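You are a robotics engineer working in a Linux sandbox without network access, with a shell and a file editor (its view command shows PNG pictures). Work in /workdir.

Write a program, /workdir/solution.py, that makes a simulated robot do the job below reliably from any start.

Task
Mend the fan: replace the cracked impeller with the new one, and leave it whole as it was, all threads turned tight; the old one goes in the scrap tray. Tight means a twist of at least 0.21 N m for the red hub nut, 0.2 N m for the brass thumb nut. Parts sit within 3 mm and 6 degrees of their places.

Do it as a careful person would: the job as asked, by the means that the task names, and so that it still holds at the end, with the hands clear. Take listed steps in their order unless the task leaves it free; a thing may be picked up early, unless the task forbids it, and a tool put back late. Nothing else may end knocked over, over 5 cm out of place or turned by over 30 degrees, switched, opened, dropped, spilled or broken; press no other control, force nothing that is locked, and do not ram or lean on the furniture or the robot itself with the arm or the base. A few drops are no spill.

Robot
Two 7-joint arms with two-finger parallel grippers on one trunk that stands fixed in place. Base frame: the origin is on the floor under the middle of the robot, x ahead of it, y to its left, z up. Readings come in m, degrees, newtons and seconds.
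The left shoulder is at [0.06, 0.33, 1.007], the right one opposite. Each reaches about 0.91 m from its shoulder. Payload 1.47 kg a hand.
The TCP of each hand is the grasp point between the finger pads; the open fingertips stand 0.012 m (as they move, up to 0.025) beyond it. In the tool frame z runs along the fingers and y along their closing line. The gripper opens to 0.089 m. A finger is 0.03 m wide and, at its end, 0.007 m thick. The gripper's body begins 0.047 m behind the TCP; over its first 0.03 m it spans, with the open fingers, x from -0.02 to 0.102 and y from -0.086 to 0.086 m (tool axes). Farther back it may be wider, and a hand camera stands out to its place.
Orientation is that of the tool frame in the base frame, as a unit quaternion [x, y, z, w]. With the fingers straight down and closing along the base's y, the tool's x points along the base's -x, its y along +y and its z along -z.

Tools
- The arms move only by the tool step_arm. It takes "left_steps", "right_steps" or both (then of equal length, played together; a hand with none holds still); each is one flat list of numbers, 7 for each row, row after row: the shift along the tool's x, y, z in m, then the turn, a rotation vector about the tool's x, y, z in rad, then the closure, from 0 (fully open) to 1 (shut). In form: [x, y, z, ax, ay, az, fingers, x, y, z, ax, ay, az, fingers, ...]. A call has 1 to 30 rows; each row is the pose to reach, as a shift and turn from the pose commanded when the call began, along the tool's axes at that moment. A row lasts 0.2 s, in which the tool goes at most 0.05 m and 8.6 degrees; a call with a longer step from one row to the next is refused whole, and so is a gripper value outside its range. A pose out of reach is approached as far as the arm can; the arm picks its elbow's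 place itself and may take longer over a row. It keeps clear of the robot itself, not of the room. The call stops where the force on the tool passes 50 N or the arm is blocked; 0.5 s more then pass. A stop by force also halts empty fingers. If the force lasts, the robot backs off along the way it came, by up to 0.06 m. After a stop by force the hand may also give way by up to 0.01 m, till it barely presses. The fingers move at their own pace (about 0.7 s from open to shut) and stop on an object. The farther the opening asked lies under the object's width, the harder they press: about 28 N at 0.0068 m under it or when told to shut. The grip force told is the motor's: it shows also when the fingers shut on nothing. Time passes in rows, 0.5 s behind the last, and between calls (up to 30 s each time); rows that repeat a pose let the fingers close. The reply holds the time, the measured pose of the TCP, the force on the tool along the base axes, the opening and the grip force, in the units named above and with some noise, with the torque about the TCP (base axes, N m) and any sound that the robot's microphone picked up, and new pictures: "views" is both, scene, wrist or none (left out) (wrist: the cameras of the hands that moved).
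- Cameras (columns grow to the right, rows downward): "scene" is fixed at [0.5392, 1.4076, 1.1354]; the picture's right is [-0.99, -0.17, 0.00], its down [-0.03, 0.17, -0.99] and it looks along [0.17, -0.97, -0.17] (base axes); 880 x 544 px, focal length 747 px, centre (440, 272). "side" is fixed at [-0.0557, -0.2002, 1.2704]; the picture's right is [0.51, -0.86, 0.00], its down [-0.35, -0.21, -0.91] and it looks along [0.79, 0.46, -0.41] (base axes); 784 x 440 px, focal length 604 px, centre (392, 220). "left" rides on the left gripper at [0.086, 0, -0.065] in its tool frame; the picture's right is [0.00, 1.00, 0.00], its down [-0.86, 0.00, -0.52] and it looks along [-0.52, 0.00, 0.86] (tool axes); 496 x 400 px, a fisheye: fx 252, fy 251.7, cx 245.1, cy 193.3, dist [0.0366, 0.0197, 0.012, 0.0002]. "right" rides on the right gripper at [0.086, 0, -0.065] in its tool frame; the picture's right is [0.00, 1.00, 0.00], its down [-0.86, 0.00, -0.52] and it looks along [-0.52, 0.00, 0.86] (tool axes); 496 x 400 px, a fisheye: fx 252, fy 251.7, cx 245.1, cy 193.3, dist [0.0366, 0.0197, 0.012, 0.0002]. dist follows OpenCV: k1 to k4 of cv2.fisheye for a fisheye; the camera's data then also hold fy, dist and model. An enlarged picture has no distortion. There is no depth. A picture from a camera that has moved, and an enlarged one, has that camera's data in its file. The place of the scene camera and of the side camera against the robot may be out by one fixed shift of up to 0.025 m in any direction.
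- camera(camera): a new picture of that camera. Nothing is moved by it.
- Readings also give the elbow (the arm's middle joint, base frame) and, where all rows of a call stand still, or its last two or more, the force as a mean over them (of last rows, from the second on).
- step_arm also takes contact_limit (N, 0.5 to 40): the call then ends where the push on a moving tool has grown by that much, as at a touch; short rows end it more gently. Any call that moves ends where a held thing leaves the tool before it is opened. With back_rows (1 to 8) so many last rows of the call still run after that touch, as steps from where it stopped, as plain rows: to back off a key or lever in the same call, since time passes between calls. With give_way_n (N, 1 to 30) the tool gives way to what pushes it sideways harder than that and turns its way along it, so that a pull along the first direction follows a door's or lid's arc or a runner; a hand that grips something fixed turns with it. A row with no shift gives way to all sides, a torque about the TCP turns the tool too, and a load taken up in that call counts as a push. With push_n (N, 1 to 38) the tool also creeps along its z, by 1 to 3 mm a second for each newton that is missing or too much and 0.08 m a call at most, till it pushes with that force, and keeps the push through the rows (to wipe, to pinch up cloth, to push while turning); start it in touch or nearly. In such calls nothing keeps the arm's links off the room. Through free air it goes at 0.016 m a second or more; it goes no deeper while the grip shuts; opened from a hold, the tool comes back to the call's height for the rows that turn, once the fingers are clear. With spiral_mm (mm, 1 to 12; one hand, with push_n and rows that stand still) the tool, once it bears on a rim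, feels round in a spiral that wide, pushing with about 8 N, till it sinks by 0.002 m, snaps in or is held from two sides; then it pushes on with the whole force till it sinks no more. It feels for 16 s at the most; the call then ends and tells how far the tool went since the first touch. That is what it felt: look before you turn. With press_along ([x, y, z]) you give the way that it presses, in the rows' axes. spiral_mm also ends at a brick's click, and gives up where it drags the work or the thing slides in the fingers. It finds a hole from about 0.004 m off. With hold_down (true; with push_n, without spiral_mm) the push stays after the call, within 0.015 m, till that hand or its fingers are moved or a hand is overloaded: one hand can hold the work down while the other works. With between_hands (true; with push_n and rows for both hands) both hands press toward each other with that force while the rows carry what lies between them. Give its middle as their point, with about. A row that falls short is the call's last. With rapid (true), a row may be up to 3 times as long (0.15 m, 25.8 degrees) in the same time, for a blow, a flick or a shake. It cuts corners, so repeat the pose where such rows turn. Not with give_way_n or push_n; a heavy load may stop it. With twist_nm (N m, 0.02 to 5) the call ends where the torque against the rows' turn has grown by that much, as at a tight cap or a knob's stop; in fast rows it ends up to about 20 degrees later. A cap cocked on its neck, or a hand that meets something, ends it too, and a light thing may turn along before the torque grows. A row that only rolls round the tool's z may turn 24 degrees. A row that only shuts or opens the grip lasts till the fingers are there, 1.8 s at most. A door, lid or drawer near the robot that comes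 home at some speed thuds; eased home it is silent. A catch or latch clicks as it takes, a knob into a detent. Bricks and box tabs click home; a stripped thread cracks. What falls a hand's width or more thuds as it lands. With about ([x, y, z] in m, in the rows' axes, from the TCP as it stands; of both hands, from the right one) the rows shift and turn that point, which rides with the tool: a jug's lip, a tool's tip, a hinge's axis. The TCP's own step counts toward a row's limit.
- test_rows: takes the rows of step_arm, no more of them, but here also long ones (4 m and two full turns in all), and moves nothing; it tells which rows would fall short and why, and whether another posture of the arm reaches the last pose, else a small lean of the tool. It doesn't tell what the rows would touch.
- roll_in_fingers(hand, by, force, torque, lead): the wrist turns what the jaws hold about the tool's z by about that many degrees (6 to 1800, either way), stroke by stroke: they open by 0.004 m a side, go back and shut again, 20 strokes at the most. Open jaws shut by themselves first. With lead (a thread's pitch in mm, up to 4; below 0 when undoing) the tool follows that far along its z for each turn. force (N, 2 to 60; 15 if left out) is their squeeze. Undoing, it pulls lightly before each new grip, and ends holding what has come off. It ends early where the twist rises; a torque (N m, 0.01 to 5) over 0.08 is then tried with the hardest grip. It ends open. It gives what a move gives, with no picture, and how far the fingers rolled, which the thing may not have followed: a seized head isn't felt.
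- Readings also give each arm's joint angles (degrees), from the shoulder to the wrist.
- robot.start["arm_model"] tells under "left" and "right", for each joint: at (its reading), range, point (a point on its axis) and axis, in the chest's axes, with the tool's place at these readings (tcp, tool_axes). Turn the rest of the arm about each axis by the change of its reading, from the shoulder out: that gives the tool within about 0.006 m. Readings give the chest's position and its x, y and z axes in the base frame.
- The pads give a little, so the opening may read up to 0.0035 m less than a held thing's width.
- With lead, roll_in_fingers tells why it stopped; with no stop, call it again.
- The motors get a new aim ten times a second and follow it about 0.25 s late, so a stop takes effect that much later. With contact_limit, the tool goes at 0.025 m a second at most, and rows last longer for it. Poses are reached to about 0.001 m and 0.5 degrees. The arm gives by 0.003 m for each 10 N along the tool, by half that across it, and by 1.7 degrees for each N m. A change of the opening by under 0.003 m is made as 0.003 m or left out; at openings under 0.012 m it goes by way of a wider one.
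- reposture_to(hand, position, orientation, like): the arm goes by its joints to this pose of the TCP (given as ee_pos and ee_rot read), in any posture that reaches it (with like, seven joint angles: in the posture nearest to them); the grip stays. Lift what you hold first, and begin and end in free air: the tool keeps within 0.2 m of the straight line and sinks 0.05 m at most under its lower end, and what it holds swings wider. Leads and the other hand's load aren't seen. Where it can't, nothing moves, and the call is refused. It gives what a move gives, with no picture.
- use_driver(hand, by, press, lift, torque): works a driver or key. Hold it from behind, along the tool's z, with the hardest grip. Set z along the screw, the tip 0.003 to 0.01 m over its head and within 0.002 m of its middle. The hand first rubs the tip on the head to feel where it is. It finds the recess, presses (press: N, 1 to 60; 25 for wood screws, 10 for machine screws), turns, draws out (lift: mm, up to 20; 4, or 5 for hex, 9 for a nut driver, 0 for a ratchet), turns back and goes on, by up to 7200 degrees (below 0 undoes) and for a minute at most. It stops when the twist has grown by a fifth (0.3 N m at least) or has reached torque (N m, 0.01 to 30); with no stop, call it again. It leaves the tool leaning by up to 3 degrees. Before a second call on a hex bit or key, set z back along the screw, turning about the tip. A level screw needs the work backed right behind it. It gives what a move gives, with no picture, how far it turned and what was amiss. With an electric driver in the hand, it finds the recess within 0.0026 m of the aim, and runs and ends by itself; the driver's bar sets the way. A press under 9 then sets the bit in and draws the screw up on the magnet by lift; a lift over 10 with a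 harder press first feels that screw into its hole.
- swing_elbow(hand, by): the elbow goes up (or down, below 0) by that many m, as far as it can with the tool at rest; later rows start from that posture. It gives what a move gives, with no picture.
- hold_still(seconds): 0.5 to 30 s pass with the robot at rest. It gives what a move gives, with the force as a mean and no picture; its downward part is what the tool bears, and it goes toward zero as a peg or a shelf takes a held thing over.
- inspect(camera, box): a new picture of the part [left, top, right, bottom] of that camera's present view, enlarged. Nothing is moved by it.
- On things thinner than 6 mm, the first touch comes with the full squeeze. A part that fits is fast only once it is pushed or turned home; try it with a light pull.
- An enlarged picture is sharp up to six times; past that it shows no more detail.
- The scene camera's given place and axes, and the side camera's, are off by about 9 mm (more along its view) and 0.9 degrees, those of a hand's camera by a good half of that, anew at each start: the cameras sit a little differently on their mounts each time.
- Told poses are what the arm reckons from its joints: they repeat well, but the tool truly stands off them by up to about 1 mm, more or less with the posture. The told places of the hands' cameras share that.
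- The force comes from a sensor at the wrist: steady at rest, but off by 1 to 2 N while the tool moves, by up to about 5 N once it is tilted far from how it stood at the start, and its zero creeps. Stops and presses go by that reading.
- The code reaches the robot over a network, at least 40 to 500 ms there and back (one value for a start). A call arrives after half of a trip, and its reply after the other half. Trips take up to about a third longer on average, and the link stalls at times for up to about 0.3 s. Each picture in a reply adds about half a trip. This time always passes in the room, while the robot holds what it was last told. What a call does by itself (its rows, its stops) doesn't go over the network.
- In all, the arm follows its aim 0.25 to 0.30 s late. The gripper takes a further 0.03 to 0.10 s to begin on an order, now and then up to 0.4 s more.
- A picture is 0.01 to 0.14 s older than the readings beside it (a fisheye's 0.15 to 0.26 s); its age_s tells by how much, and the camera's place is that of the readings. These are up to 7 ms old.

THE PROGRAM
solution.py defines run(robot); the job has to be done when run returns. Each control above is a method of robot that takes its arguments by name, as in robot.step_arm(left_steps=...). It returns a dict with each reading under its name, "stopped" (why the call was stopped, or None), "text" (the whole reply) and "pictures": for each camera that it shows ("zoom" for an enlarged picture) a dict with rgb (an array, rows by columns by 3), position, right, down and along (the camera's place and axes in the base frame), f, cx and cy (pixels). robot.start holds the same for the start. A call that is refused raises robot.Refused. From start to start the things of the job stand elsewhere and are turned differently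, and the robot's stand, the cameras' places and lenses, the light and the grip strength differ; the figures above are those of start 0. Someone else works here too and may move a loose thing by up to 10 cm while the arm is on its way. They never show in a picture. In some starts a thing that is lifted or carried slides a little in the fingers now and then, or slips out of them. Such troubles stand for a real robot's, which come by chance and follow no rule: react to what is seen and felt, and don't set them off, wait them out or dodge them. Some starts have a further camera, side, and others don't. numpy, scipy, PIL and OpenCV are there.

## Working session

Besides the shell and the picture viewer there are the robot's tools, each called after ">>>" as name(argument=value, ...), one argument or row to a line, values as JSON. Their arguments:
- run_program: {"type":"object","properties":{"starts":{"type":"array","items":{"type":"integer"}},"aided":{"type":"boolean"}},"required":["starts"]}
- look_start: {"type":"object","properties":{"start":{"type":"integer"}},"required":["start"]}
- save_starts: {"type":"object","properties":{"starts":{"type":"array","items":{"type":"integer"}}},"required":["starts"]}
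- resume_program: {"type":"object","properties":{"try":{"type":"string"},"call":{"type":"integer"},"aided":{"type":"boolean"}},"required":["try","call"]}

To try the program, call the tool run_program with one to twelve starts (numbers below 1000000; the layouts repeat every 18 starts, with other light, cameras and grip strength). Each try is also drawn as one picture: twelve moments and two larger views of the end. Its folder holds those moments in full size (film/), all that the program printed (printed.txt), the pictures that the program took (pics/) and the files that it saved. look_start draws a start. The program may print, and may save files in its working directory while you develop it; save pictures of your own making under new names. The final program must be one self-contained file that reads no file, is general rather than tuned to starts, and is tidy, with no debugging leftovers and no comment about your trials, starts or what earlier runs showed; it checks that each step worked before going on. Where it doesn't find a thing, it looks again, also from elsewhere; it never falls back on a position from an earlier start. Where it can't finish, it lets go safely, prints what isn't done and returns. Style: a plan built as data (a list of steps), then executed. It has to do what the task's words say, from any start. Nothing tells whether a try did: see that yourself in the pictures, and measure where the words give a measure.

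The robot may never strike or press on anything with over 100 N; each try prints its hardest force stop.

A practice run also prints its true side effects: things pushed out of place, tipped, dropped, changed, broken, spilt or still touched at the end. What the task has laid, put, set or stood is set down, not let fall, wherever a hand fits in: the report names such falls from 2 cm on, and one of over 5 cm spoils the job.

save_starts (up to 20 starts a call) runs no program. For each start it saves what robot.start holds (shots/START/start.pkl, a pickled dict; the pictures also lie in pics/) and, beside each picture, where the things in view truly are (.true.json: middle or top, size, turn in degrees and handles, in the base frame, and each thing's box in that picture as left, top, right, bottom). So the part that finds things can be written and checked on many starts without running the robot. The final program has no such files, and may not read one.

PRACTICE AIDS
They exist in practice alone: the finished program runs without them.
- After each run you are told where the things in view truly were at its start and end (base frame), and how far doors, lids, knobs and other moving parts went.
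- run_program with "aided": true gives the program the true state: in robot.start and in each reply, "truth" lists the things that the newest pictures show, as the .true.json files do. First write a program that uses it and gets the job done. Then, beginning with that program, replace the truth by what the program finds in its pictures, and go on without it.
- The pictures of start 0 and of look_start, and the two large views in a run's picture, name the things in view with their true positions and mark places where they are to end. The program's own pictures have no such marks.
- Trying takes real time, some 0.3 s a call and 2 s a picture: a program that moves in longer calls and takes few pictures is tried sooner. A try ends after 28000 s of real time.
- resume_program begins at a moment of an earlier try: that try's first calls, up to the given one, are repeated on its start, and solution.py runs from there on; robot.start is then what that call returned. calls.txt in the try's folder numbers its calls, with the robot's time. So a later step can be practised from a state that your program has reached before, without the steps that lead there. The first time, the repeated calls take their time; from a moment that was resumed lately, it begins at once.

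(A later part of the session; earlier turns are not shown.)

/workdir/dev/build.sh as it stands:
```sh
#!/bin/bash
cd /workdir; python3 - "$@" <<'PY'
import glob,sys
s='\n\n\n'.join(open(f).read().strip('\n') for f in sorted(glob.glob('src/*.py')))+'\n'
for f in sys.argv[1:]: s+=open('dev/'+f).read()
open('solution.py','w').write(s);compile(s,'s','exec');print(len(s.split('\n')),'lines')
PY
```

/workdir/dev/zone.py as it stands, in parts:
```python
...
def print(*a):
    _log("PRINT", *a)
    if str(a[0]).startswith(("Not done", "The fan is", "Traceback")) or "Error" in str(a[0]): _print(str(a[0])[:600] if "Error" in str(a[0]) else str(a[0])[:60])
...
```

```bash
cd /workdir; dev/build.sh; cp solution.py dev/solution_v6.py; awk 'length>120' solution.py; python3 -m pyflakes solution.py 2>&1 | head; diff dev/solution_v5.py solution.py; grep -nE "open\(|truth|_log|pickle" solution.py
```

```text
1406 lines
python3.13: No module named pyflakes
61a62,65
> class OutOfReach(Trouble):
>     """The arm fell short of a pose."""
> 
> 
461a466,467
>     width: float                # the least that it may measure between the fingers
>     doubt: float                # how much higher than thought it may come to bear
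488,489c494,497
<         self.upper_arm = reply[self.side + "_joint angles"][2]                      # its roll, which drifts
<         self.wrist = reply[self.side + "_joint angles"][-1] * self.wrist_sense      # grows with the yaw
---
>         joints = reply[self.side + "_joint angles"]
>         self.upper_arm = joints[2]                              # its roll, which drifts
>         self.flipped = abs(joints[4]) > 120                     # a steep lean may leave the wrist the wrong way round
>         self.wrist = joints[-1] * self.wrist_sense              # grows with the yaw
528c536
<         if self.load and self.width < self.load.part.kind.width - 0.008:
---
>         if self.load and self.width < self.load.width - 0.008:
557c565
<         raise Trouble(f"the {self.side} arm does not reach {np.round(point, 3)}")
---
>         raise OutOfReach(f"the {self.side} arm does not reach {np.round(point, 3)}")
565c573
<         if abs(self.upper_arm) > (90 if self.load else 65):
---
>         if self.flipped or abs(self.upper_arm) > (90 if self.load else 65):
571c579
<         """Get out of the way, high up and to the side, and unwind the shoulder there."""
---
>         """Get out of the way, high up and to the side, and unwind the arm there. Till then it may fall short."""
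573,577c581,589
<         self.rise()
<         self.go(place, self.outward(place), 0.0)
<         if abs(self.upper_arm) > 25:
<             self.read(self.robot.reposture_to(hand=self.side, position=place.tolist(), like=REST_POSTURE,
<                                               orientation=Rotation.from_matrix(self.axes).as_quat().tolist()))
---
>         with suppress(OutOfReach):
>             self.rise()
>             self.go(place, self.outward(place), 0.0)
>         if self.tcp[2] < OVERHEAD:
>             raise Trouble(f"the {self.side} arm does not get clear")
>         if self.flipped or abs(self.upper_arm) > 25:
>             upright = Rotation.from_matrix(orientation(self.outward(place))).as_quat()
>             self.read(self.robot.reposture_to(hand=self.side, position=place.tolist(), orientation=upright.tolist(),
>                                               like=REST_POSTURE))
583c595,597
<     def grip(self, part):
---
>     def grip(self, part, anyhow=False):
>         """Shut the fingers on a part; anyhow, if it may be standing on its rim and be caught by its faces."""
>         width, doubt = (part.kind.height, 0.02) if anyhow else (part.kind.width, 0.007)
585c599
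<         if abs(self.width - part.kind.width) > 0.003:
---
>         if not width - 0.003 <= self.width <= part.kind.width + 0.003:
587c601,602
<         self.load = Load(part, (part.top - self.tcp) @ self.axes * [1, 0, 1], self.lean, part.spin - self.yaw)
---
>         offset = (part.top - self.tcp) @ self.axes * [1, 0, 1]
>         self.load = Load(part, offset, self.lean, part.spin - self.yaw, width, doubt)
1077c1092
<         if hand.carry(top + 0.04 * UP, yaw, **care) or hand.lower(top, yaw, 3) > 0.007:
---
>         if hand.carry(top + 0.04 * UP, yaw, **care) or hand.lower(top, yaw, 3) > hand.load.doubt:
1108c1123
<             hand.grip(part)
---
>             hand.grip(part, anyhow=part.kind.thread > 0)
```

>>> run_program(
  starts=[1070,1077,1079,1080,1081,1082,1083,1084,1085,1087,1091,1092],
  aided=false,
)

```text
start 1070: the program ran to its end; ended at 1242 s after 558 calls; force stops 0; side effects: none; picture: runs/057_start1070/film.png
truly, at the start (base frame, m): fan motor middle [0.48, 0.031, 0.806], turned -109.0 degrees; new impeller middle [0.356, -0.231, 0.754], turned -58.0 degrees; fan guard middle [0.488, 0.029, 0.866], turned -109.0 degrees; red hub nut middle [0.48, 0.031, 0.835], turned -109.0 degrees; brass thumb nut middle [0.56, 0.004, 0.867], turned -109.0 degrees; brass thumb nut middle [0.464, 0.114, 0.867], turned -109.0 degrees; brass thumb nut middle [0.417, -0.024, 0.867], turned -109.0 degrees; cracked impeller middle [0.48, 0.032, 0.814], turned -109.0 degrees; scrap top [0.586, -0.195, 0.744], turned -90.0 degrees; scrap tray middle [0.586, -0.195, 0.755], turned -90.0 degrees
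truly, at the end (base frame, m): fan motor middle [0.48, 0.031, 0.806], turned -109.0 degrees; new impeller middle [0.479, 0.031, 0.814], turned -34.0 degrees; fan guard middle [0.488, 0.028, 0.866], turned -109.0 degrees; red hub nut middle [0.48, 0.031, 0.835], turned 123.0 degrees; brass thumb nut middle [0.559, 0.004, 0.867], turned -119.0 degrees; brass thumb nut middle [0.464, 0.114, 0.867], turned -179.0 degrees; brass thumb nut middle [0.416, -0.024, 0.867], turned -169.0 degrees; cracked impeller middle [0.589, -0.194, 0.758], turned -109.0 degrees; scrap top [0.586, -0.195, 0.744], turned -90.0 degrees; yellow plug middle [0.56, -0.56, 0.748], turned -90.0 degrees; yellow lead middle [0.432, -0.59, 0.743]; yellow plug middle [0.56, -0.62, 0.748], turned -90.0 degrees
set aside first thumb nut: the first thumb nut slipped out of the fingers
set aside hub nut: the hub nut slipped out of the fingers
The hub nut bears 0.42 N m.
The first thumb nut bears 0.32 N m.
The second thumb nut bears 0.29 N m.
The third thumb nut bears 0.29 N m.
The fan is mended.

start 1077: the program ran to its end; ended at 1121 s after 503 calls; force stops 0; side effects: none; picture: runs/057_start1077/film.png
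truly, at the start (base frame, m): fan motor middle [0.626, 0.196, 0.806], turned -133.0 degrees; new impeller middle [0.478, -0.053, 0.754], turned 39.0 degrees; fan guard middle [0.632, 0.19, 0.866], turned -133.0 degrees; red hub nut middle [0.626, 0.196, 0.835], turned -133.0 degrees; brass thumb nut middle [0.687, 0.139, 0.867], turned -133.0 degrees; brass thumb nut middle [0.645, 0.278, 0.867], turned -133.0 degrees; brass thumb nut middle [0.545, 0.172, 0.867], turned -133.0 degrees; cracked impeller middle [0.626, 0.197, 0.814], turned -133.0 degrees; scrap top [0.686, -0.095, 0.744], turned -90.0 degrees; scrap tray middle [0.686, -0.095, 0.755], turned -90.0 degrees
truly, at the end (base frame, m): fan motor middle [0.625, 0.196, 0.806], turned -133.0 degrees; new impeller middle [0.625, 0.196, 0.814], turned 81.0 degrees; fan guard middle [0.632, 0.189, 0.866], turned -133.0 degrees; red hub nut middle [0.625, 0.196, 0.835], turned 154.0 degrees; brass thumb nut middle [0.686, 0.138, 0.867], turned 145.0 degrees; brass thumb nut middle [0.645, 0.278, 0.867], turned 174.0 degrees; brass thumb nut middle [0.545, 0.172, 0.867], turned 150.0 degrees; cracked impeller middle [0.69, -0.094, 0.758], turned -153.0 degrees; scrap top [0.686, -0.095, 0.744], turned -90.0 degrees; yellow lead middle [0.532, -0.49, 0.743]; yellow plug middle [0.66, -0.52, 0.748], turned -90.0 degrees; yellow plug middle [0.66, -0.46, 0.748], turned -90.0 degrees
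The hub nut bears 0.36 N m.
The first thumb nut bears 0.29 N m.
The second thumb nut bears 0.30 N m.
The third thumb nut bears 0.34 N m.
The fan is mended.

start 1079: the program ran to its end; ended at 1374 s after 598 calls; force stops 0; side effects: none; picture: runs/057_start1079/film.png
truly, at the start (base frame, m): fan motor middle [0.62, 0.321, 0.806], turned -86.0 degrees; new impeller middle [0.449, 0.058, 0.754], turned -158.0 degrees; fan guard middle [0.629, 0.322, 0.866], turned -86.0 degrees; red hub nut middle [0.62, 0.321, 0.835], turned -86.0 degrees; brass thumb nut middle [0.704, 0.327, 0.867], turned -86.0 degrees; brass thumb nut middle [0.573, 0.391, 0.867], turned -86.0 degrees; brass thumb nut middle [0.583, 0.246, 0.867], turned -86.0 degrees; cracked impeller middle [0.62, 0.321, 0.814], turned -86.0 degrees; scrap top [0.636, -0.045, 0.744], turned -90.0 degrees; scrap tray middle [0.636, -0.045, 0.755], turned -90.0 degrees
truly, at the end (base frame, m): fan motor middle [0.62, 0.321, 0.806], turned -86.0 degrees; new impeller middle [0.621, 0.321, 0.814], turned -161.0 degrees; fan guard middle [0.629, 0.322, 0.866], turned -86.0 degrees; red hub nut middle [0.62, 0.321, 0.835], turned -115.0 degrees; brass thumb nut middle [0.704, 0.326, 0.867], turned -174.0 degrees; brass thumb nut middle [0.573, 0.391, 0.867], turned -143.0 degrees; brass thumb nut middle [0.583, 0.246, 0.867], turned -127.0 degrees; cracked impeller middle [0.64, -0.045, 0.758], turned -116.0 degrees; scrap top [0.636, -0.045, 0.744], turned -90.0 degrees; yellow lead middle [0.482, -0.44, 0.743]; yellow plug middle [0.61, -0.47, 0.748], turned -90.0 degrees; yellow plug middle [0.61, -0.41, 0.748], turned -90.0 degrees
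set aside hub nut: the hub nut slipped out of the fingers
The hub nut bears 0.40 N m.
The first thumb nut bears 0.28 N m.
The second thumb nut bears 0.33 N m.
put on third thumb nut: the third thumb nut slipped out of the fingers
The third thumb nut bears 0.29 N m.
The fan is mended.

start 1080: the program ran to its end; ended at 1037 s after 500 calls; force stops 0; side effects: none; picture: runs/057_start1080/film.png
truly, at the start (base frame, m): fan motor middle [0.667, 0.301, 0.806], turned -47.0 degrees; new impeller middle [0.599, 0.026, 0.754], turned -100.0 degrees; fan guard middle [0.673, 0.307, 0.866], turned -47.0 degrees; red hub nut middle [0.667, 0.301, 0.835], turned -47.0 degrees; brass thumb nut middle [0.729, 0.358, 0.867], turned -47.0 degrees; brass thumb nut middle [0.587, 0.326, 0.867], turned -47.0 degrees; brass thumb nut middle [0.685, 0.219, 0.867], turned -47.0 degrees; cracked impeller middle [0.667, 0.301, 0.814], turned -47.0 degrees; scrap top [0.786, -0.045, 0.744], turned -90.0 degrees
truly, at the end (base frame, m): fan motor middle [0.667, 0.301, 0.806], turned -47.0 degrees; new impeller middle [0.667, 0.302, 0.814], turned -49.0 degrees; fan guard middle [0.673, 0.307, 0.866], turned -48.0 degrees; red hub nut middle [0.667, 0.301, 0.835], turned -142.0 degrees; brass thumb nut middle [0.729, 0.358, 0.867], turned 65.0 degrees; brass thumb nut middle [0.587, 0.326, 0.867], turned -118.0 degrees; brass thumb nut middle [0.685, 0.219, 0.867], turned -121.0 degrees; cracked impeller middle [0.788, -0.045, 0.758], turned -77.0 degrees; scrap top [0.786, -0.045, 0.744], turned -90.0 degrees; yellow lead middle [0.632, -0.439, 0.743]
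The hub nut bears 0.35 N m.
The first thumb nut bears 0.30 N m.
The second thumb nut bears 0.36 N m.
The third thumb nut bears 0.29 N m.
The fan is mended.

start 1081: the program ran to its end; ended at 1122 s after 554 calls; force stops 0; side effects: none; picture: runs/057_start1081/film.png
truly, at the start (base frame, m): fan motor middle [0.689, 0.176, 0.806], turned -103.0 degrees; new impeller middle [0.546, -0.194, 0.754], turned -110.0 degrees; fan guard middle [0.697, 0.174, 0.866], turned -103.0 degrees; red hub nut middle [0.689, 0.176, 0.835], turned -103.0 degrees; brass thumb nut middle [0.771, 0.158, 0.867], turned -103.0 degrees; brass thumb nut middle [0.664, 0.256, 0.867], turned -103.0 degrees; brass thumb nut middle [0.632, 0.115, 0.867], turned -103.0 degrees; cracked impeller middle [0.689, 0.177, 0.814], turned -103.0 degrees; scrap top [0.736, -0.145, 0.744], turned -90.0 degrees
truly, at the end (base frame, m): fan motor middle [0.687, 0.178, 0.806], turned -97.0 degrees; new impeller middle [0.688, 0.179, 0.814], turned -98.0 degrees; fan guard middle [0.696, 0.177, 0.866], turned -97.0 degrees; red hub nut middle [0.687, 0.178, 0.835], turned -168.0 degrees; brass thumb nut middle [0.77, 0.168, 0.867], turned -170.0 degrees; brass thumb nut middle [0.654, 0.255, 0.867], turned -96.0 degrees; brass thumb nut middle [0.637, 0.111, 0.867], turned -152.0 degrees; cracked impeller middle [0.739, -0.145, 0.758], turned -118.0 degrees; scrap top [0.736, -0.145, 0.744], turned -90.0 degrees; yellow lead middle [0.582, -0.54, 0.743]; yellow plug middle [0.71, -0.51, 0.748], turned -90.0 degrees; yellow plug middle [0.71, -0.57, 0.748], turned -90.0 degrees
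The hub nut bears 0.32 N m.
The first thumb nut bears 0.34 N m.
put on second thumb nut: the second thumb nut is no longer where it was
The second thumb nut bears 0.33 N m.
The third thumb nut bears 0.34 N m.
The fan is mended.

start 1082: the program ran to its end; ended at 1189 s after 584 calls; force stops 0; side effects: none; picture: runs/057_start1082/film.png
truly, at the start (base frame, m): fan motor middle [0.63, 0.061, 0.806], turned -137.0 degrees; new impeller middle [0.492, -0.209, 0.754], turned -5.0 degrees; fan guard middle [0.636, 0.054, 0.866], turned -137.0 degrees; red hub nut middle [0.63, 0.061, 0.835], turned -137.0 degrees; brass thumb nut middle [0.688, -0.001, 0.867], turned -137.0 degrees; brass thumb nut middle [0.655, 0.141, 0.867], turned -137.0 degrees; brass thumb nut middle [0.548, 0.042, 0.867], turned -137.0 degrees; cracked impeller middle [0.63, 0.061, 0.814], turned -137.0 degrees; scrap top [0.686, -0.245, 0.744], turned -90.0 degrees
truly, at the end (base frame, m): fan motor middle [0.63, 0.061, 0.806], turned -139.0 degrees; new impeller middle [0.63, 0.061, 0.814], turned 4.0 degrees; fan guard middle [0.637, 0.054, 0.866], turned -139.0 degrees; red hub nut middle [0.63, 0.061, 0.835], turned 151.0 degrees; brass thumb nut middle [0.685, -0.002, 0.867], turned 165.0 degrees; brass thumb nut middle [0.657, 0.14, 0.867], turned 159.0 degrees; brass thumb nut middle [0.548, 0.045, 0.867], turned 155.0 degrees; cracked impeller middle [0.688, -0.243, 0.758], turned -121.0 degrees; scrap top [0.686, -0.245, 0.744], turned -90.0 degrees; yellow lead middle [0.532, -0.64, 0.743]; yellow plug middle [0.66, -0.61, 0.748], turned -90.0 degrees
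The hub nut bears 0.32 N m.
The first thumb nut bears 0.31 N m.
The second thumb nut bears 0.31 N m.
The third thumb nut bears 0.30 N m.
The fan is mended.

start 1083: the program ran to its end; ended at 1035 s after 510 calls; force stops 0; side effects: none; picture: runs/057_start1083/film.png
truly, at the start (base frame, m): fan motor middle [0.593, 0.296, 0.806], turned -32.0 degrees; new impeller middle [0.49, 0.002, 0.754], turned 26.0 degrees; fan guard middle [0.597, 0.303, 0.866], turned -32.0 degrees; red hub nut middle [0.593, 0.296, 0.835], turned -32.0 degrees; brass thumb nut middle [0.637, 0.367, 0.867], turned -32.0 degrees; brass thumb nut middle [0.509, 0.298, 0.867], turned -32.0 degrees; brass thumb nut middle [0.633, 0.222, 0.867], turned -32.0 degrees; cracked impeller middle [0.592, 0.296, 0.814], turned -32.0 degrees; scrap top [0.716, -0.043, 0.744], turned 131.0 degrees; scrap tray middle [0.716, -0.043, 0.755], turned 131.0 degrees
truly, at the end (base frame, m): fan motor middle [0.592, 0.296, 0.806], turned -32.0 degrees; new impeller middle [0.591, 0.295, 0.814], turned 41.0 degrees; fan guard middle [0.597, 0.302, 0.866], turned -31.0 degrees; red hub nut middle [0.592, 0.296, 0.835], turned -96.0 degrees; brass thumb nut middle [0.636, 0.367, 0.867], turned -92.0 degrees; brass thumb nut middle [0.508, 0.298, 0.867], turned -95.0 degrees; brass thumb nut middle [0.632, 0.222, 0.867], turned -94.0 degrees; cracked impeller middle [0.719, -0.044, 0.758], turned -62.0 degrees; scrap top [0.716, -0.043, 0.744], turned 131.0 degrees; yellow lead middle [0.532, -0.54, 0.743]; yellow plug middle [0.66, -0.51, 0.748], turned -90.0 degrees; yellow plug middle [0.66, -0.57, 0.748], turned -90.0 degrees
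The hub nut bears 0.42 N m.
The first thumb nut bears 0.33 N m.
The second thumb nut bears 0.32 N m.
The third thumb nut bears 0.31 N m.
The fan is mended.

start 1084: the program ran to its end; ended at 1179 s after 569 calls; force stops 0; side effects: none; picture: runs/057_start1084/film.png
truly, at the start (base frame, m): fan motor middle [0.704, 0.178, 0.806], turned -103.0 degrees; new impeller middle [0.488, 0.097, 0.754], turned 66.0 degrees; fan guard middle [0.713, 0.176, 0.866], turned -103.0 degrees; red hub nut middle [0.704, 0.178, 0.835], turned -103.0 degrees; brass thumb nut middle [0.786, 0.16, 0.867], turned -103.0 degrees; brass thumb nut middle [0.679, 0.258, 0.867], turned -103.0 degrees; brass thumb nut middle [0.647, 0.116, 0.867], turned -103.0 degrees; cracked impeller middle [0.704, 0.178, 0.814], turned -103.0 degrees; scrap top [0.578, -0.136, 0.744], turned 24.0 degrees; scrap tray middle [0.578, -0.136, 0.755], turned 24.0 degrees
truly, at the end (base frame, m): fan motor middle [0.702, 0.176, 0.806], turned -99.0 degrees; new impeller middle [0.703, 0.176, 0.814], turned 117.0 degrees; fan guard middle [0.711, 0.174, 0.866], turned -99.0 degrees; red hub nut middle [0.702, 0.176, 0.835], turned -167.0 degrees; brass thumb nut middle [0.785, 0.163, 0.867], turned -173.0 degrees; brass thumb nut middle [0.671, 0.254, 0.867], turned -157.0 degrees; brass thumb nut middle [0.649, 0.11, 0.867], turned -154.0 degrees; cracked impeller middle [0.582, -0.137, 0.758], turned -129.0 degrees; scrap top [0.578, -0.136, 0.744], turned 24.0 degrees; yellow lead middle [0.532, -0.49, 0.743]; yellow plug middle [0.66, -0.46, 0.748], turned -90.0 degrees; yellow plug middle [0.66, -0.52, 0.748], turned -90.0 degrees
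put on new impeller: the new impeller is no longer where it was
The hub nut bears 0.40 N m.
The first thumb nut bears 0.32 N m.
The second thumb nut bears 0.29 N m.
The third thumb nut bears 0.32 N m.
The fan is mended.

start 1085: the program ran to its end; ended at 1390 s after 648 calls; force stops 0; side effects: none; picture: runs/057_start1085/film.png
truly, at the start (base frame, m): fan motor middle [0.515, 0.201, 0.806], turned -67.0 degrees; new impeller middle [0.369, -0.061, 0.754], turned 108.0 degrees; fan guard middle [0.524, 0.204, 0.866], turned -67.0 degrees; red hub nut middle [0.515, 0.201, 0.835], turned -67.0 degrees; brass thumb nut middle [0.593, 0.233, 0.867], turned -67.0 degrees; brass thumb nut middle [0.449, 0.252, 0.867], turned -67.0 degrees; brass thumb nut middle [0.505, 0.118, 0.867], turned -67.0 degrees; cracked impeller middle [0.515, 0.201, 0.814], turned -67.0 degrees; scrap top [0.586, -0.145, 0.744], turned -90.0 degrees; scrap tray middle [0.586, -0.145, 0.755], turned -90.0 degrees
truly, at the end (base frame, m): fan motor middle [0.515, 0.201, 0.806], turned -67.0 degrees; new impeller middle [0.516, 0.201, 0.814], turned 149.0 degrees; fan guard middle [0.523, 0.205, 0.866], turned -67.0 degrees; red hub nut middle [0.515, 0.201, 0.835], turned -137.0 degrees; brass thumb nut middle [0.592, 0.234, 0.867], turned -129.0 degrees; brass thumb nut middle [0.448, 0.252, 0.867], turned 165.0 degrees; brass thumb nut middle [0.504, 0.118, 0.867], turned -121.0 degrees; cracked impeller middle [0.589, -0.145, 0.758], turned -87.0 degrees; scrap top [0.586, -0.145, 0.744], turned -90.0 degrees; yellow plug middle [0.56, -0.51, 0.748], turned -90.0 degrees; yellow lead middle [0.432, -0.54, 0.743]; yellow plug middle [0.56,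 -0.57, 0.748], turned -90.0 degrees
set aside first thumb nut: the first thumb nut slipped out of the fingers
letting go: the first thumb nut slipped out of the fingers
unscrew second thumb nut: the second thumb nut slipped out of the fingers
The hub nut bears 0.41 N m.
The first thumb nut bears 0.33 N m.
The second thumb nut bears 0.38 N m.
The third thumb nut bears 0.31 N m.
The fan is mended.

start 1087: the program ran to its end; ended at 1114 s after 559 calls; force stops 0; side effects: none; picture: runs/057_start1087/film.png
truly, at the start (base frame, m): fan motor middle [0.654, 0.142, 0.806], turned -98.0 degrees; new impeller middle [0.541, -0.157, 0.754], turned 30.0 degrees; fan guard middle [0.663, 0.141, 0.866], turned -98.0 degrees; red hub nut middle [0.654, 0.142, 0.835], turned -98.0 degrees; brass thumb nut middle [0.737, 0.13, 0.867], turned -98.0 degrees; brass thumb nut middle [0.623, 0.22, 0.867], turned -98.0 degrees; brass thumb nut middle [0.602, 0.076, 0.867], turned -98.0 degrees; cracked impeller middle [0.654, 0.143, 0.814], turned -98.0 degrees; scrap top [0.736, -0.095, 0.744], turned -90.0 degrees
truly, at the end (base frame, m): fan motor middle [0.654, 0.143, 0.806], turned -95.0 degrees; new impeller middle [0.654, 0.143, 0.814], turned 47.0 degrees; fan guard middle [0.663, 0.142, 0.866], turned -95.0 degrees; red hub nut middle [0.654, 0.143, 0.835], turned 180.0 degrees; brass thumb nut middle [0.737, 0.136, 0.867], turned 168.0 degrees; brass thumb nut middle [0.619, 0.22, 0.867], turned -167.0 degrees; brass thumb nut middle [0.605, 0.075, 0.867], turned -156.0 degrees; cracked impeller middle [0.739, -0.095, 0.758], turned -105.0 degrees; scrap top [0.736, -0.095, 0.744], turned -90.0 degrees; yellow lead middle [0.582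, -0.49, 0.743]; yellow plug middle [0.71, -0.46, 0.748], turned -90.0 degrees; yellow plug middle [0.71, -0.52, 0.748], turned -90.0 degrees
The hub nut bears 0.33 N m.
put on first thumb nut: the first thumb nut is no longer where it was
The first thumb nut bears 0.29 N m.
The second thumb nut bears 0.32 N m.
The third thumb nut bears 0.30 N m.
The fan is mended.

start 1091: the program ran to its end; ended at 1203 s after 539 calls; force stops 0; side effects: none; picture: runs/057_start1091/film.png
truly, at the start (base frame, m): fan motor middle [0.615, 0.264, 0.806], turned -64.0 degrees; new impeller middle [0.447, 0.028, 0.754], turned -121.0 degrees; fan guard middle [0.623, 0.268, 0.866], turned -64.0 degrees; red hub nut middle [0.615, 0.264, 0.835], turned -64.0 degrees; brass thumb nut middle [0.691, 0.301, 0.867], turned -64.0 degrees; brass thumb nut middle [0.545, 0.31, 0.867], turned -64.0 degrees; brass thumb nut middle [0.61, 0.18, 0.867], turned -64.0 degrees; cracked impeller middle [0.615, 0.264, 0.814], turned -64.0 degrees; scrap top [0.647, -0.054, 0.744], turned -86.0 degrees; scrap tray middle [0.647, -0.054, 0.755], turned -86.0 degrees
truly, at the end (base frame, m): fan motor middle [0.615, 0.264, 0.806], turned -64.0 degrees; new impeller middle [0.615, 0.265, 0.814], turned -64.0 degrees; fan guard middle [0.623, 0.268, 0.866], turned -63.0 degrees; red hub nut middle [0.615, 0.264, 0.835], turned -138.0 degrees; brass thumb nut middle [0.69, 0.301, 0.867], turned -13.0 degrees; brass thumb nut middle [0.545, 0.31, 0.867], turned -124.0 degrees; brass thumb nut middle [0.61, 0.18, 0.867], turned -123.0 degrees; cracked impeller middle [0.649, -0.054, 0.758], turned -83.0 degrees; scrap top [0.647, -0.054, 0.744], turned -86.0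 degrees; yellow lead middle [0.482, -0.54, 0.743]; yellow plug middle [0.61, -0.51, 0.748], turned -90.0 degrees; yellow plug middle [0.61, -0.57, 0.748], turned -90.0 degrees
set aside first thumb nut: the first thumb nut slipped out of the fingers
set aside first thumb nut: the first thumb nut slipped out of the fingers
The hub nut bears 0.44 N m.
The first thumb nut bears 0.33 N m.
The second thumb nut bears 0.33 N m.
The third thumb nut bears 0.30 N m.
The fan is mended.

start 1092: the program ran to its end; ended at 1212 s after 590 calls; force stops 0; side effects: none; picture: runs/057_start1092/film.png
truly, at the start (base frame, m): fan motor middle [0.69, 0.063, 0.806], turned -97.0 degrees; new impeller middle [0.537, -0.244, 0.754], turned -43.0 degrees; fan guard middle [0.699, 0.062, 0.866], turned -97.0 degrees; red hub nut middle [0.69, 0.063, 0.835], turned -97.0 degrees; brass thumb nut middle [0.773, 0.053, 0.867], turned -97.0 degrees; brass thumb nut middle [0.657, 0.14, 0.867], turned -97.0 degrees; brass thumb nut middle [0.64, -0.004, 0.867], turned -97.0 degrees; cracked impeller middle [0.69, 0.064, 0.814], turned -97.0 degrees; scrap top [0.736, -0.245, 0.744], turned -90.0 degrees; scrap tray middle [0.736, -0.245, 0.755], turned -90.0 degrees
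truly, at the end (base frame, m): fan motor middle [0.689, 0.066, 0.806], turned -95.0 degrees; new impeller middle [0.689, 0.066, 0.814], turned -23.0 degrees; fan guard middle [0.697, 0.064, 0.866], turned -95.0 degrees; red hub nut middle [0.689, 0.066, 0.835], turned -152.0 degrees; brass thumb nut middle [0.772, 0.059, 0.867], turned -154.0 degrees; brass thumb nut middle [0.653, 0.142, 0.867], turned -169.0 degrees; brass thumb nut middle [0.641, -0.003, 0.867], turned -169.0 degrees; cracked impeller middle [0.737, -0.243, 0.758], turned -91.0 degrees; scrap top [0.736, -0.245, 0.744], turned -90.0 degrees; yellow lead middle [0.582, -0.64, 0.743]
The hub nut bears 0.34 N m.
The first thumb nut bears 0.33 N m.
The second thumb nut bears 0.36 N m.
The third thumb nut bears 0.30 N m.
The fan is mended.
```

```bash
cd /workdir; md5sum solution.py dev/solution_v6.py runs/057_start*/solution.py | awk '{print $1}' | sort | uniq -c; grep -nE "open\(|truth|_log|pickle|import " solution.py; ls runs/057_start1070 runs/057_start1070/film; python3 - <<'EOF'
from PIL import Image
import glob
for f in sorted(glob.glob('/workdir/runs/057_start1070/film/*'))[-3:]+['/workdir/runs/057_start1070/film.png']:
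    try: print(f, Image.open(f).size)
    except Exception as e: print(f, e)
EOF
grep -c "slipped out" runs/057_start*/printed.txt; grep -c "no longer where" runs/057_start*/printed.txt; cat runs/057_start*/printed.txt | grep bears | awk '{print $(NF-2)}' | sort -n | sed -n '1p;$p'
```

```text
     14 610c7f1f15c3448f4f9a8cb4e9db4fa3
6:from contextlib import suppress
7:from dataclasses import dataclass
8:from itertools import product
9:from typing import Callable, Optional
11:import cv2
12:import numpy as np
13:from scipy.ndimage import distance_transform_edt, gaussian_filter1d, label, maximum_filter
14:from scipy.optimize import least_squares
15:from scipy.spatial.distance import cdist
16:from scipy.spatial.transform import Rotation
runs/057_start1070:
calls.txt
film
film.png
pics
printed.txt
solution.py

runs/057_start1070/film:
00_0s.png
01_43s.png
02_91s.png
03_134s.png
04_193s.png
05_274s.png
06_429s.png
07_591s.png
08_739s.png
09_866s.png
10_1070s.png
11_1242s.png
/workdir/runs/057_start1070/film/09_866s.png (640, 400)
/workdir/runs/057_start1070/film/10_1070s.png (640, 400)
/workdir/runs/057_start1070/film/11_1242s.png (640, 400)
/workdir/runs/057_start1070/film.png (1280, 1000)
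runs/057_start1070/printed.txt:2
runs/057_start1077/printed.txt:0
runs/057_start1079/printed.txt:2
runs/057_start1080/printed.txt:0
runs/057_start1081/printed.txt:0
runs/057_start1082/printed.txt:0
runs/057_start1083/printed.txt:0
runs/057_start1084/printed.txt:0
runs/057_start1085/printed.txt:3
runs/057_start1087/printed.txt:0
runs/057_start1091/printed.txt:2
runs/057_start1092/printed.txt:0
runs/057_start1070/printed.txt:0
runs/057_start1077/printed.txt:0
runs/057_start1079/printed.txt:0
runs/057_start1080/printed.txt:0
runs/057_start1081/printed.txt:1
runs/057_start1082/printed.txt:0
runs/057_start1083/printed.txt:0
runs/057_start1084/printed.txt:1
runs/057_start1085/printed.txt:0
runs/057_start1087/printed.txt:1
runs/057_start1091/printed.txt:0
runs/057_start1092/printed.txt:0
0.28
0.44
```

View /workdir/runs/057_start1085/film.png

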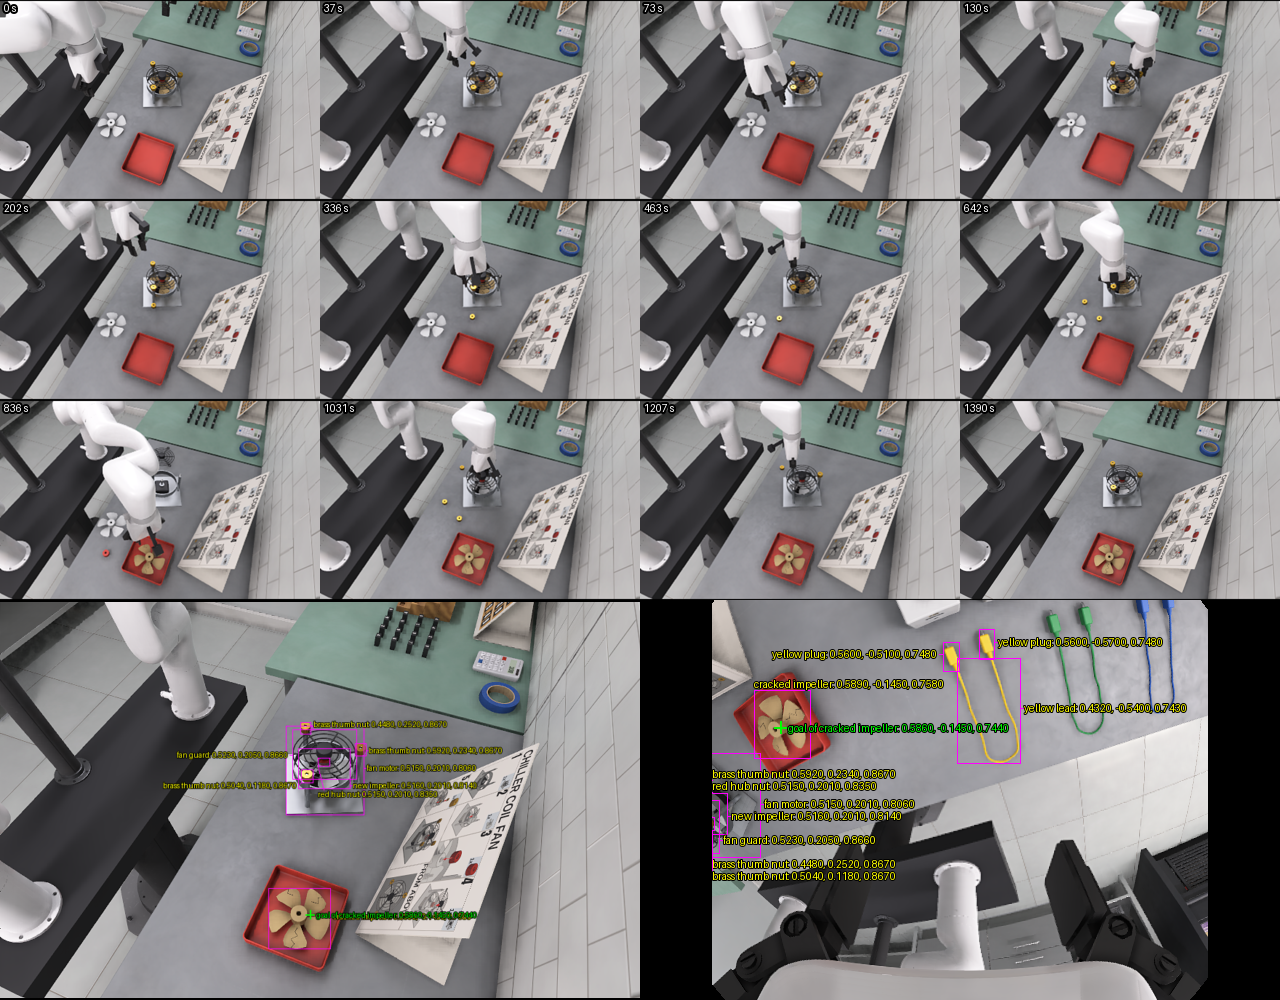

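```bash
cd /workdir; python3 - <<'EOF'
from PIL import Image, ImageDraw
import glob
runs=sorted(glob.glob('runs/057_start*'))
M=Image.new('RGB',(4*480,3*300))
for i,r in enumerate(runs):
    im=Image.open(sorted(glob.glob(r+'/film/11_*'))[0]).convert('RGB').resize((480,300))
    ImageDraw.Draw(im).text((200,4),r[-4:],fill=(255,0,255))
    M.paste(im,(i%4*480,i//4*300))
M.save('dev/ends_057.png')
EOF
```

```text
(no output)
```

View /workdir/dev/ends_057.png

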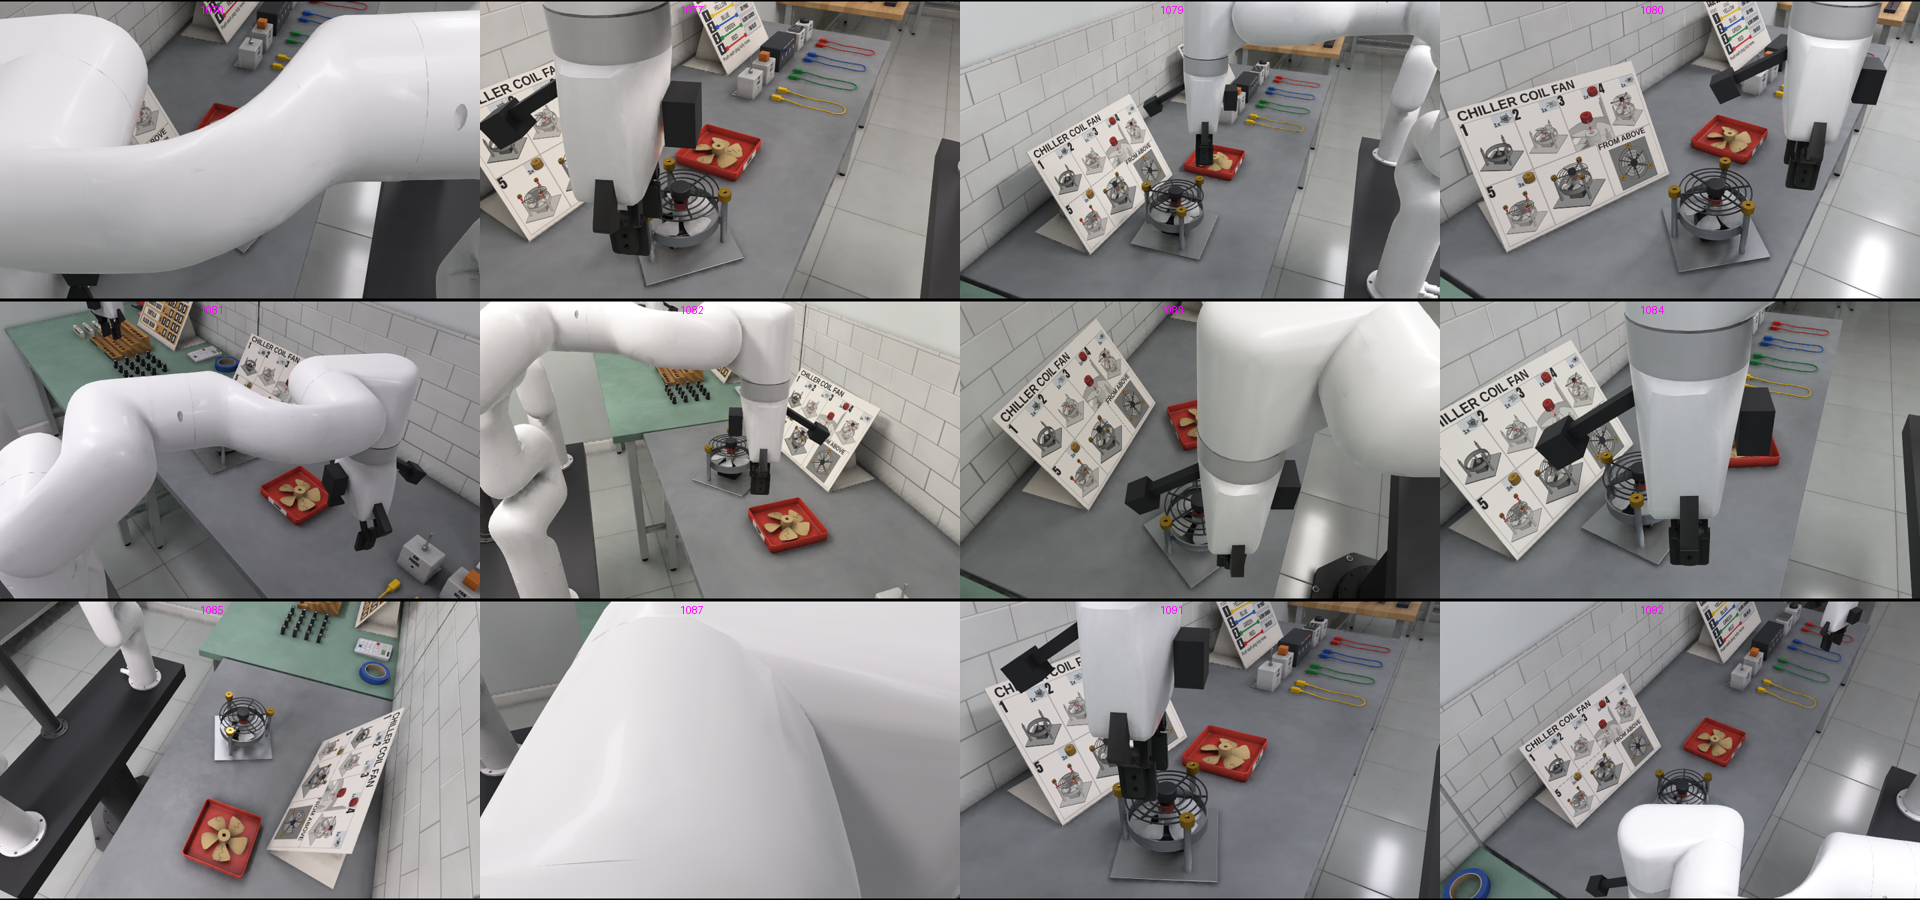

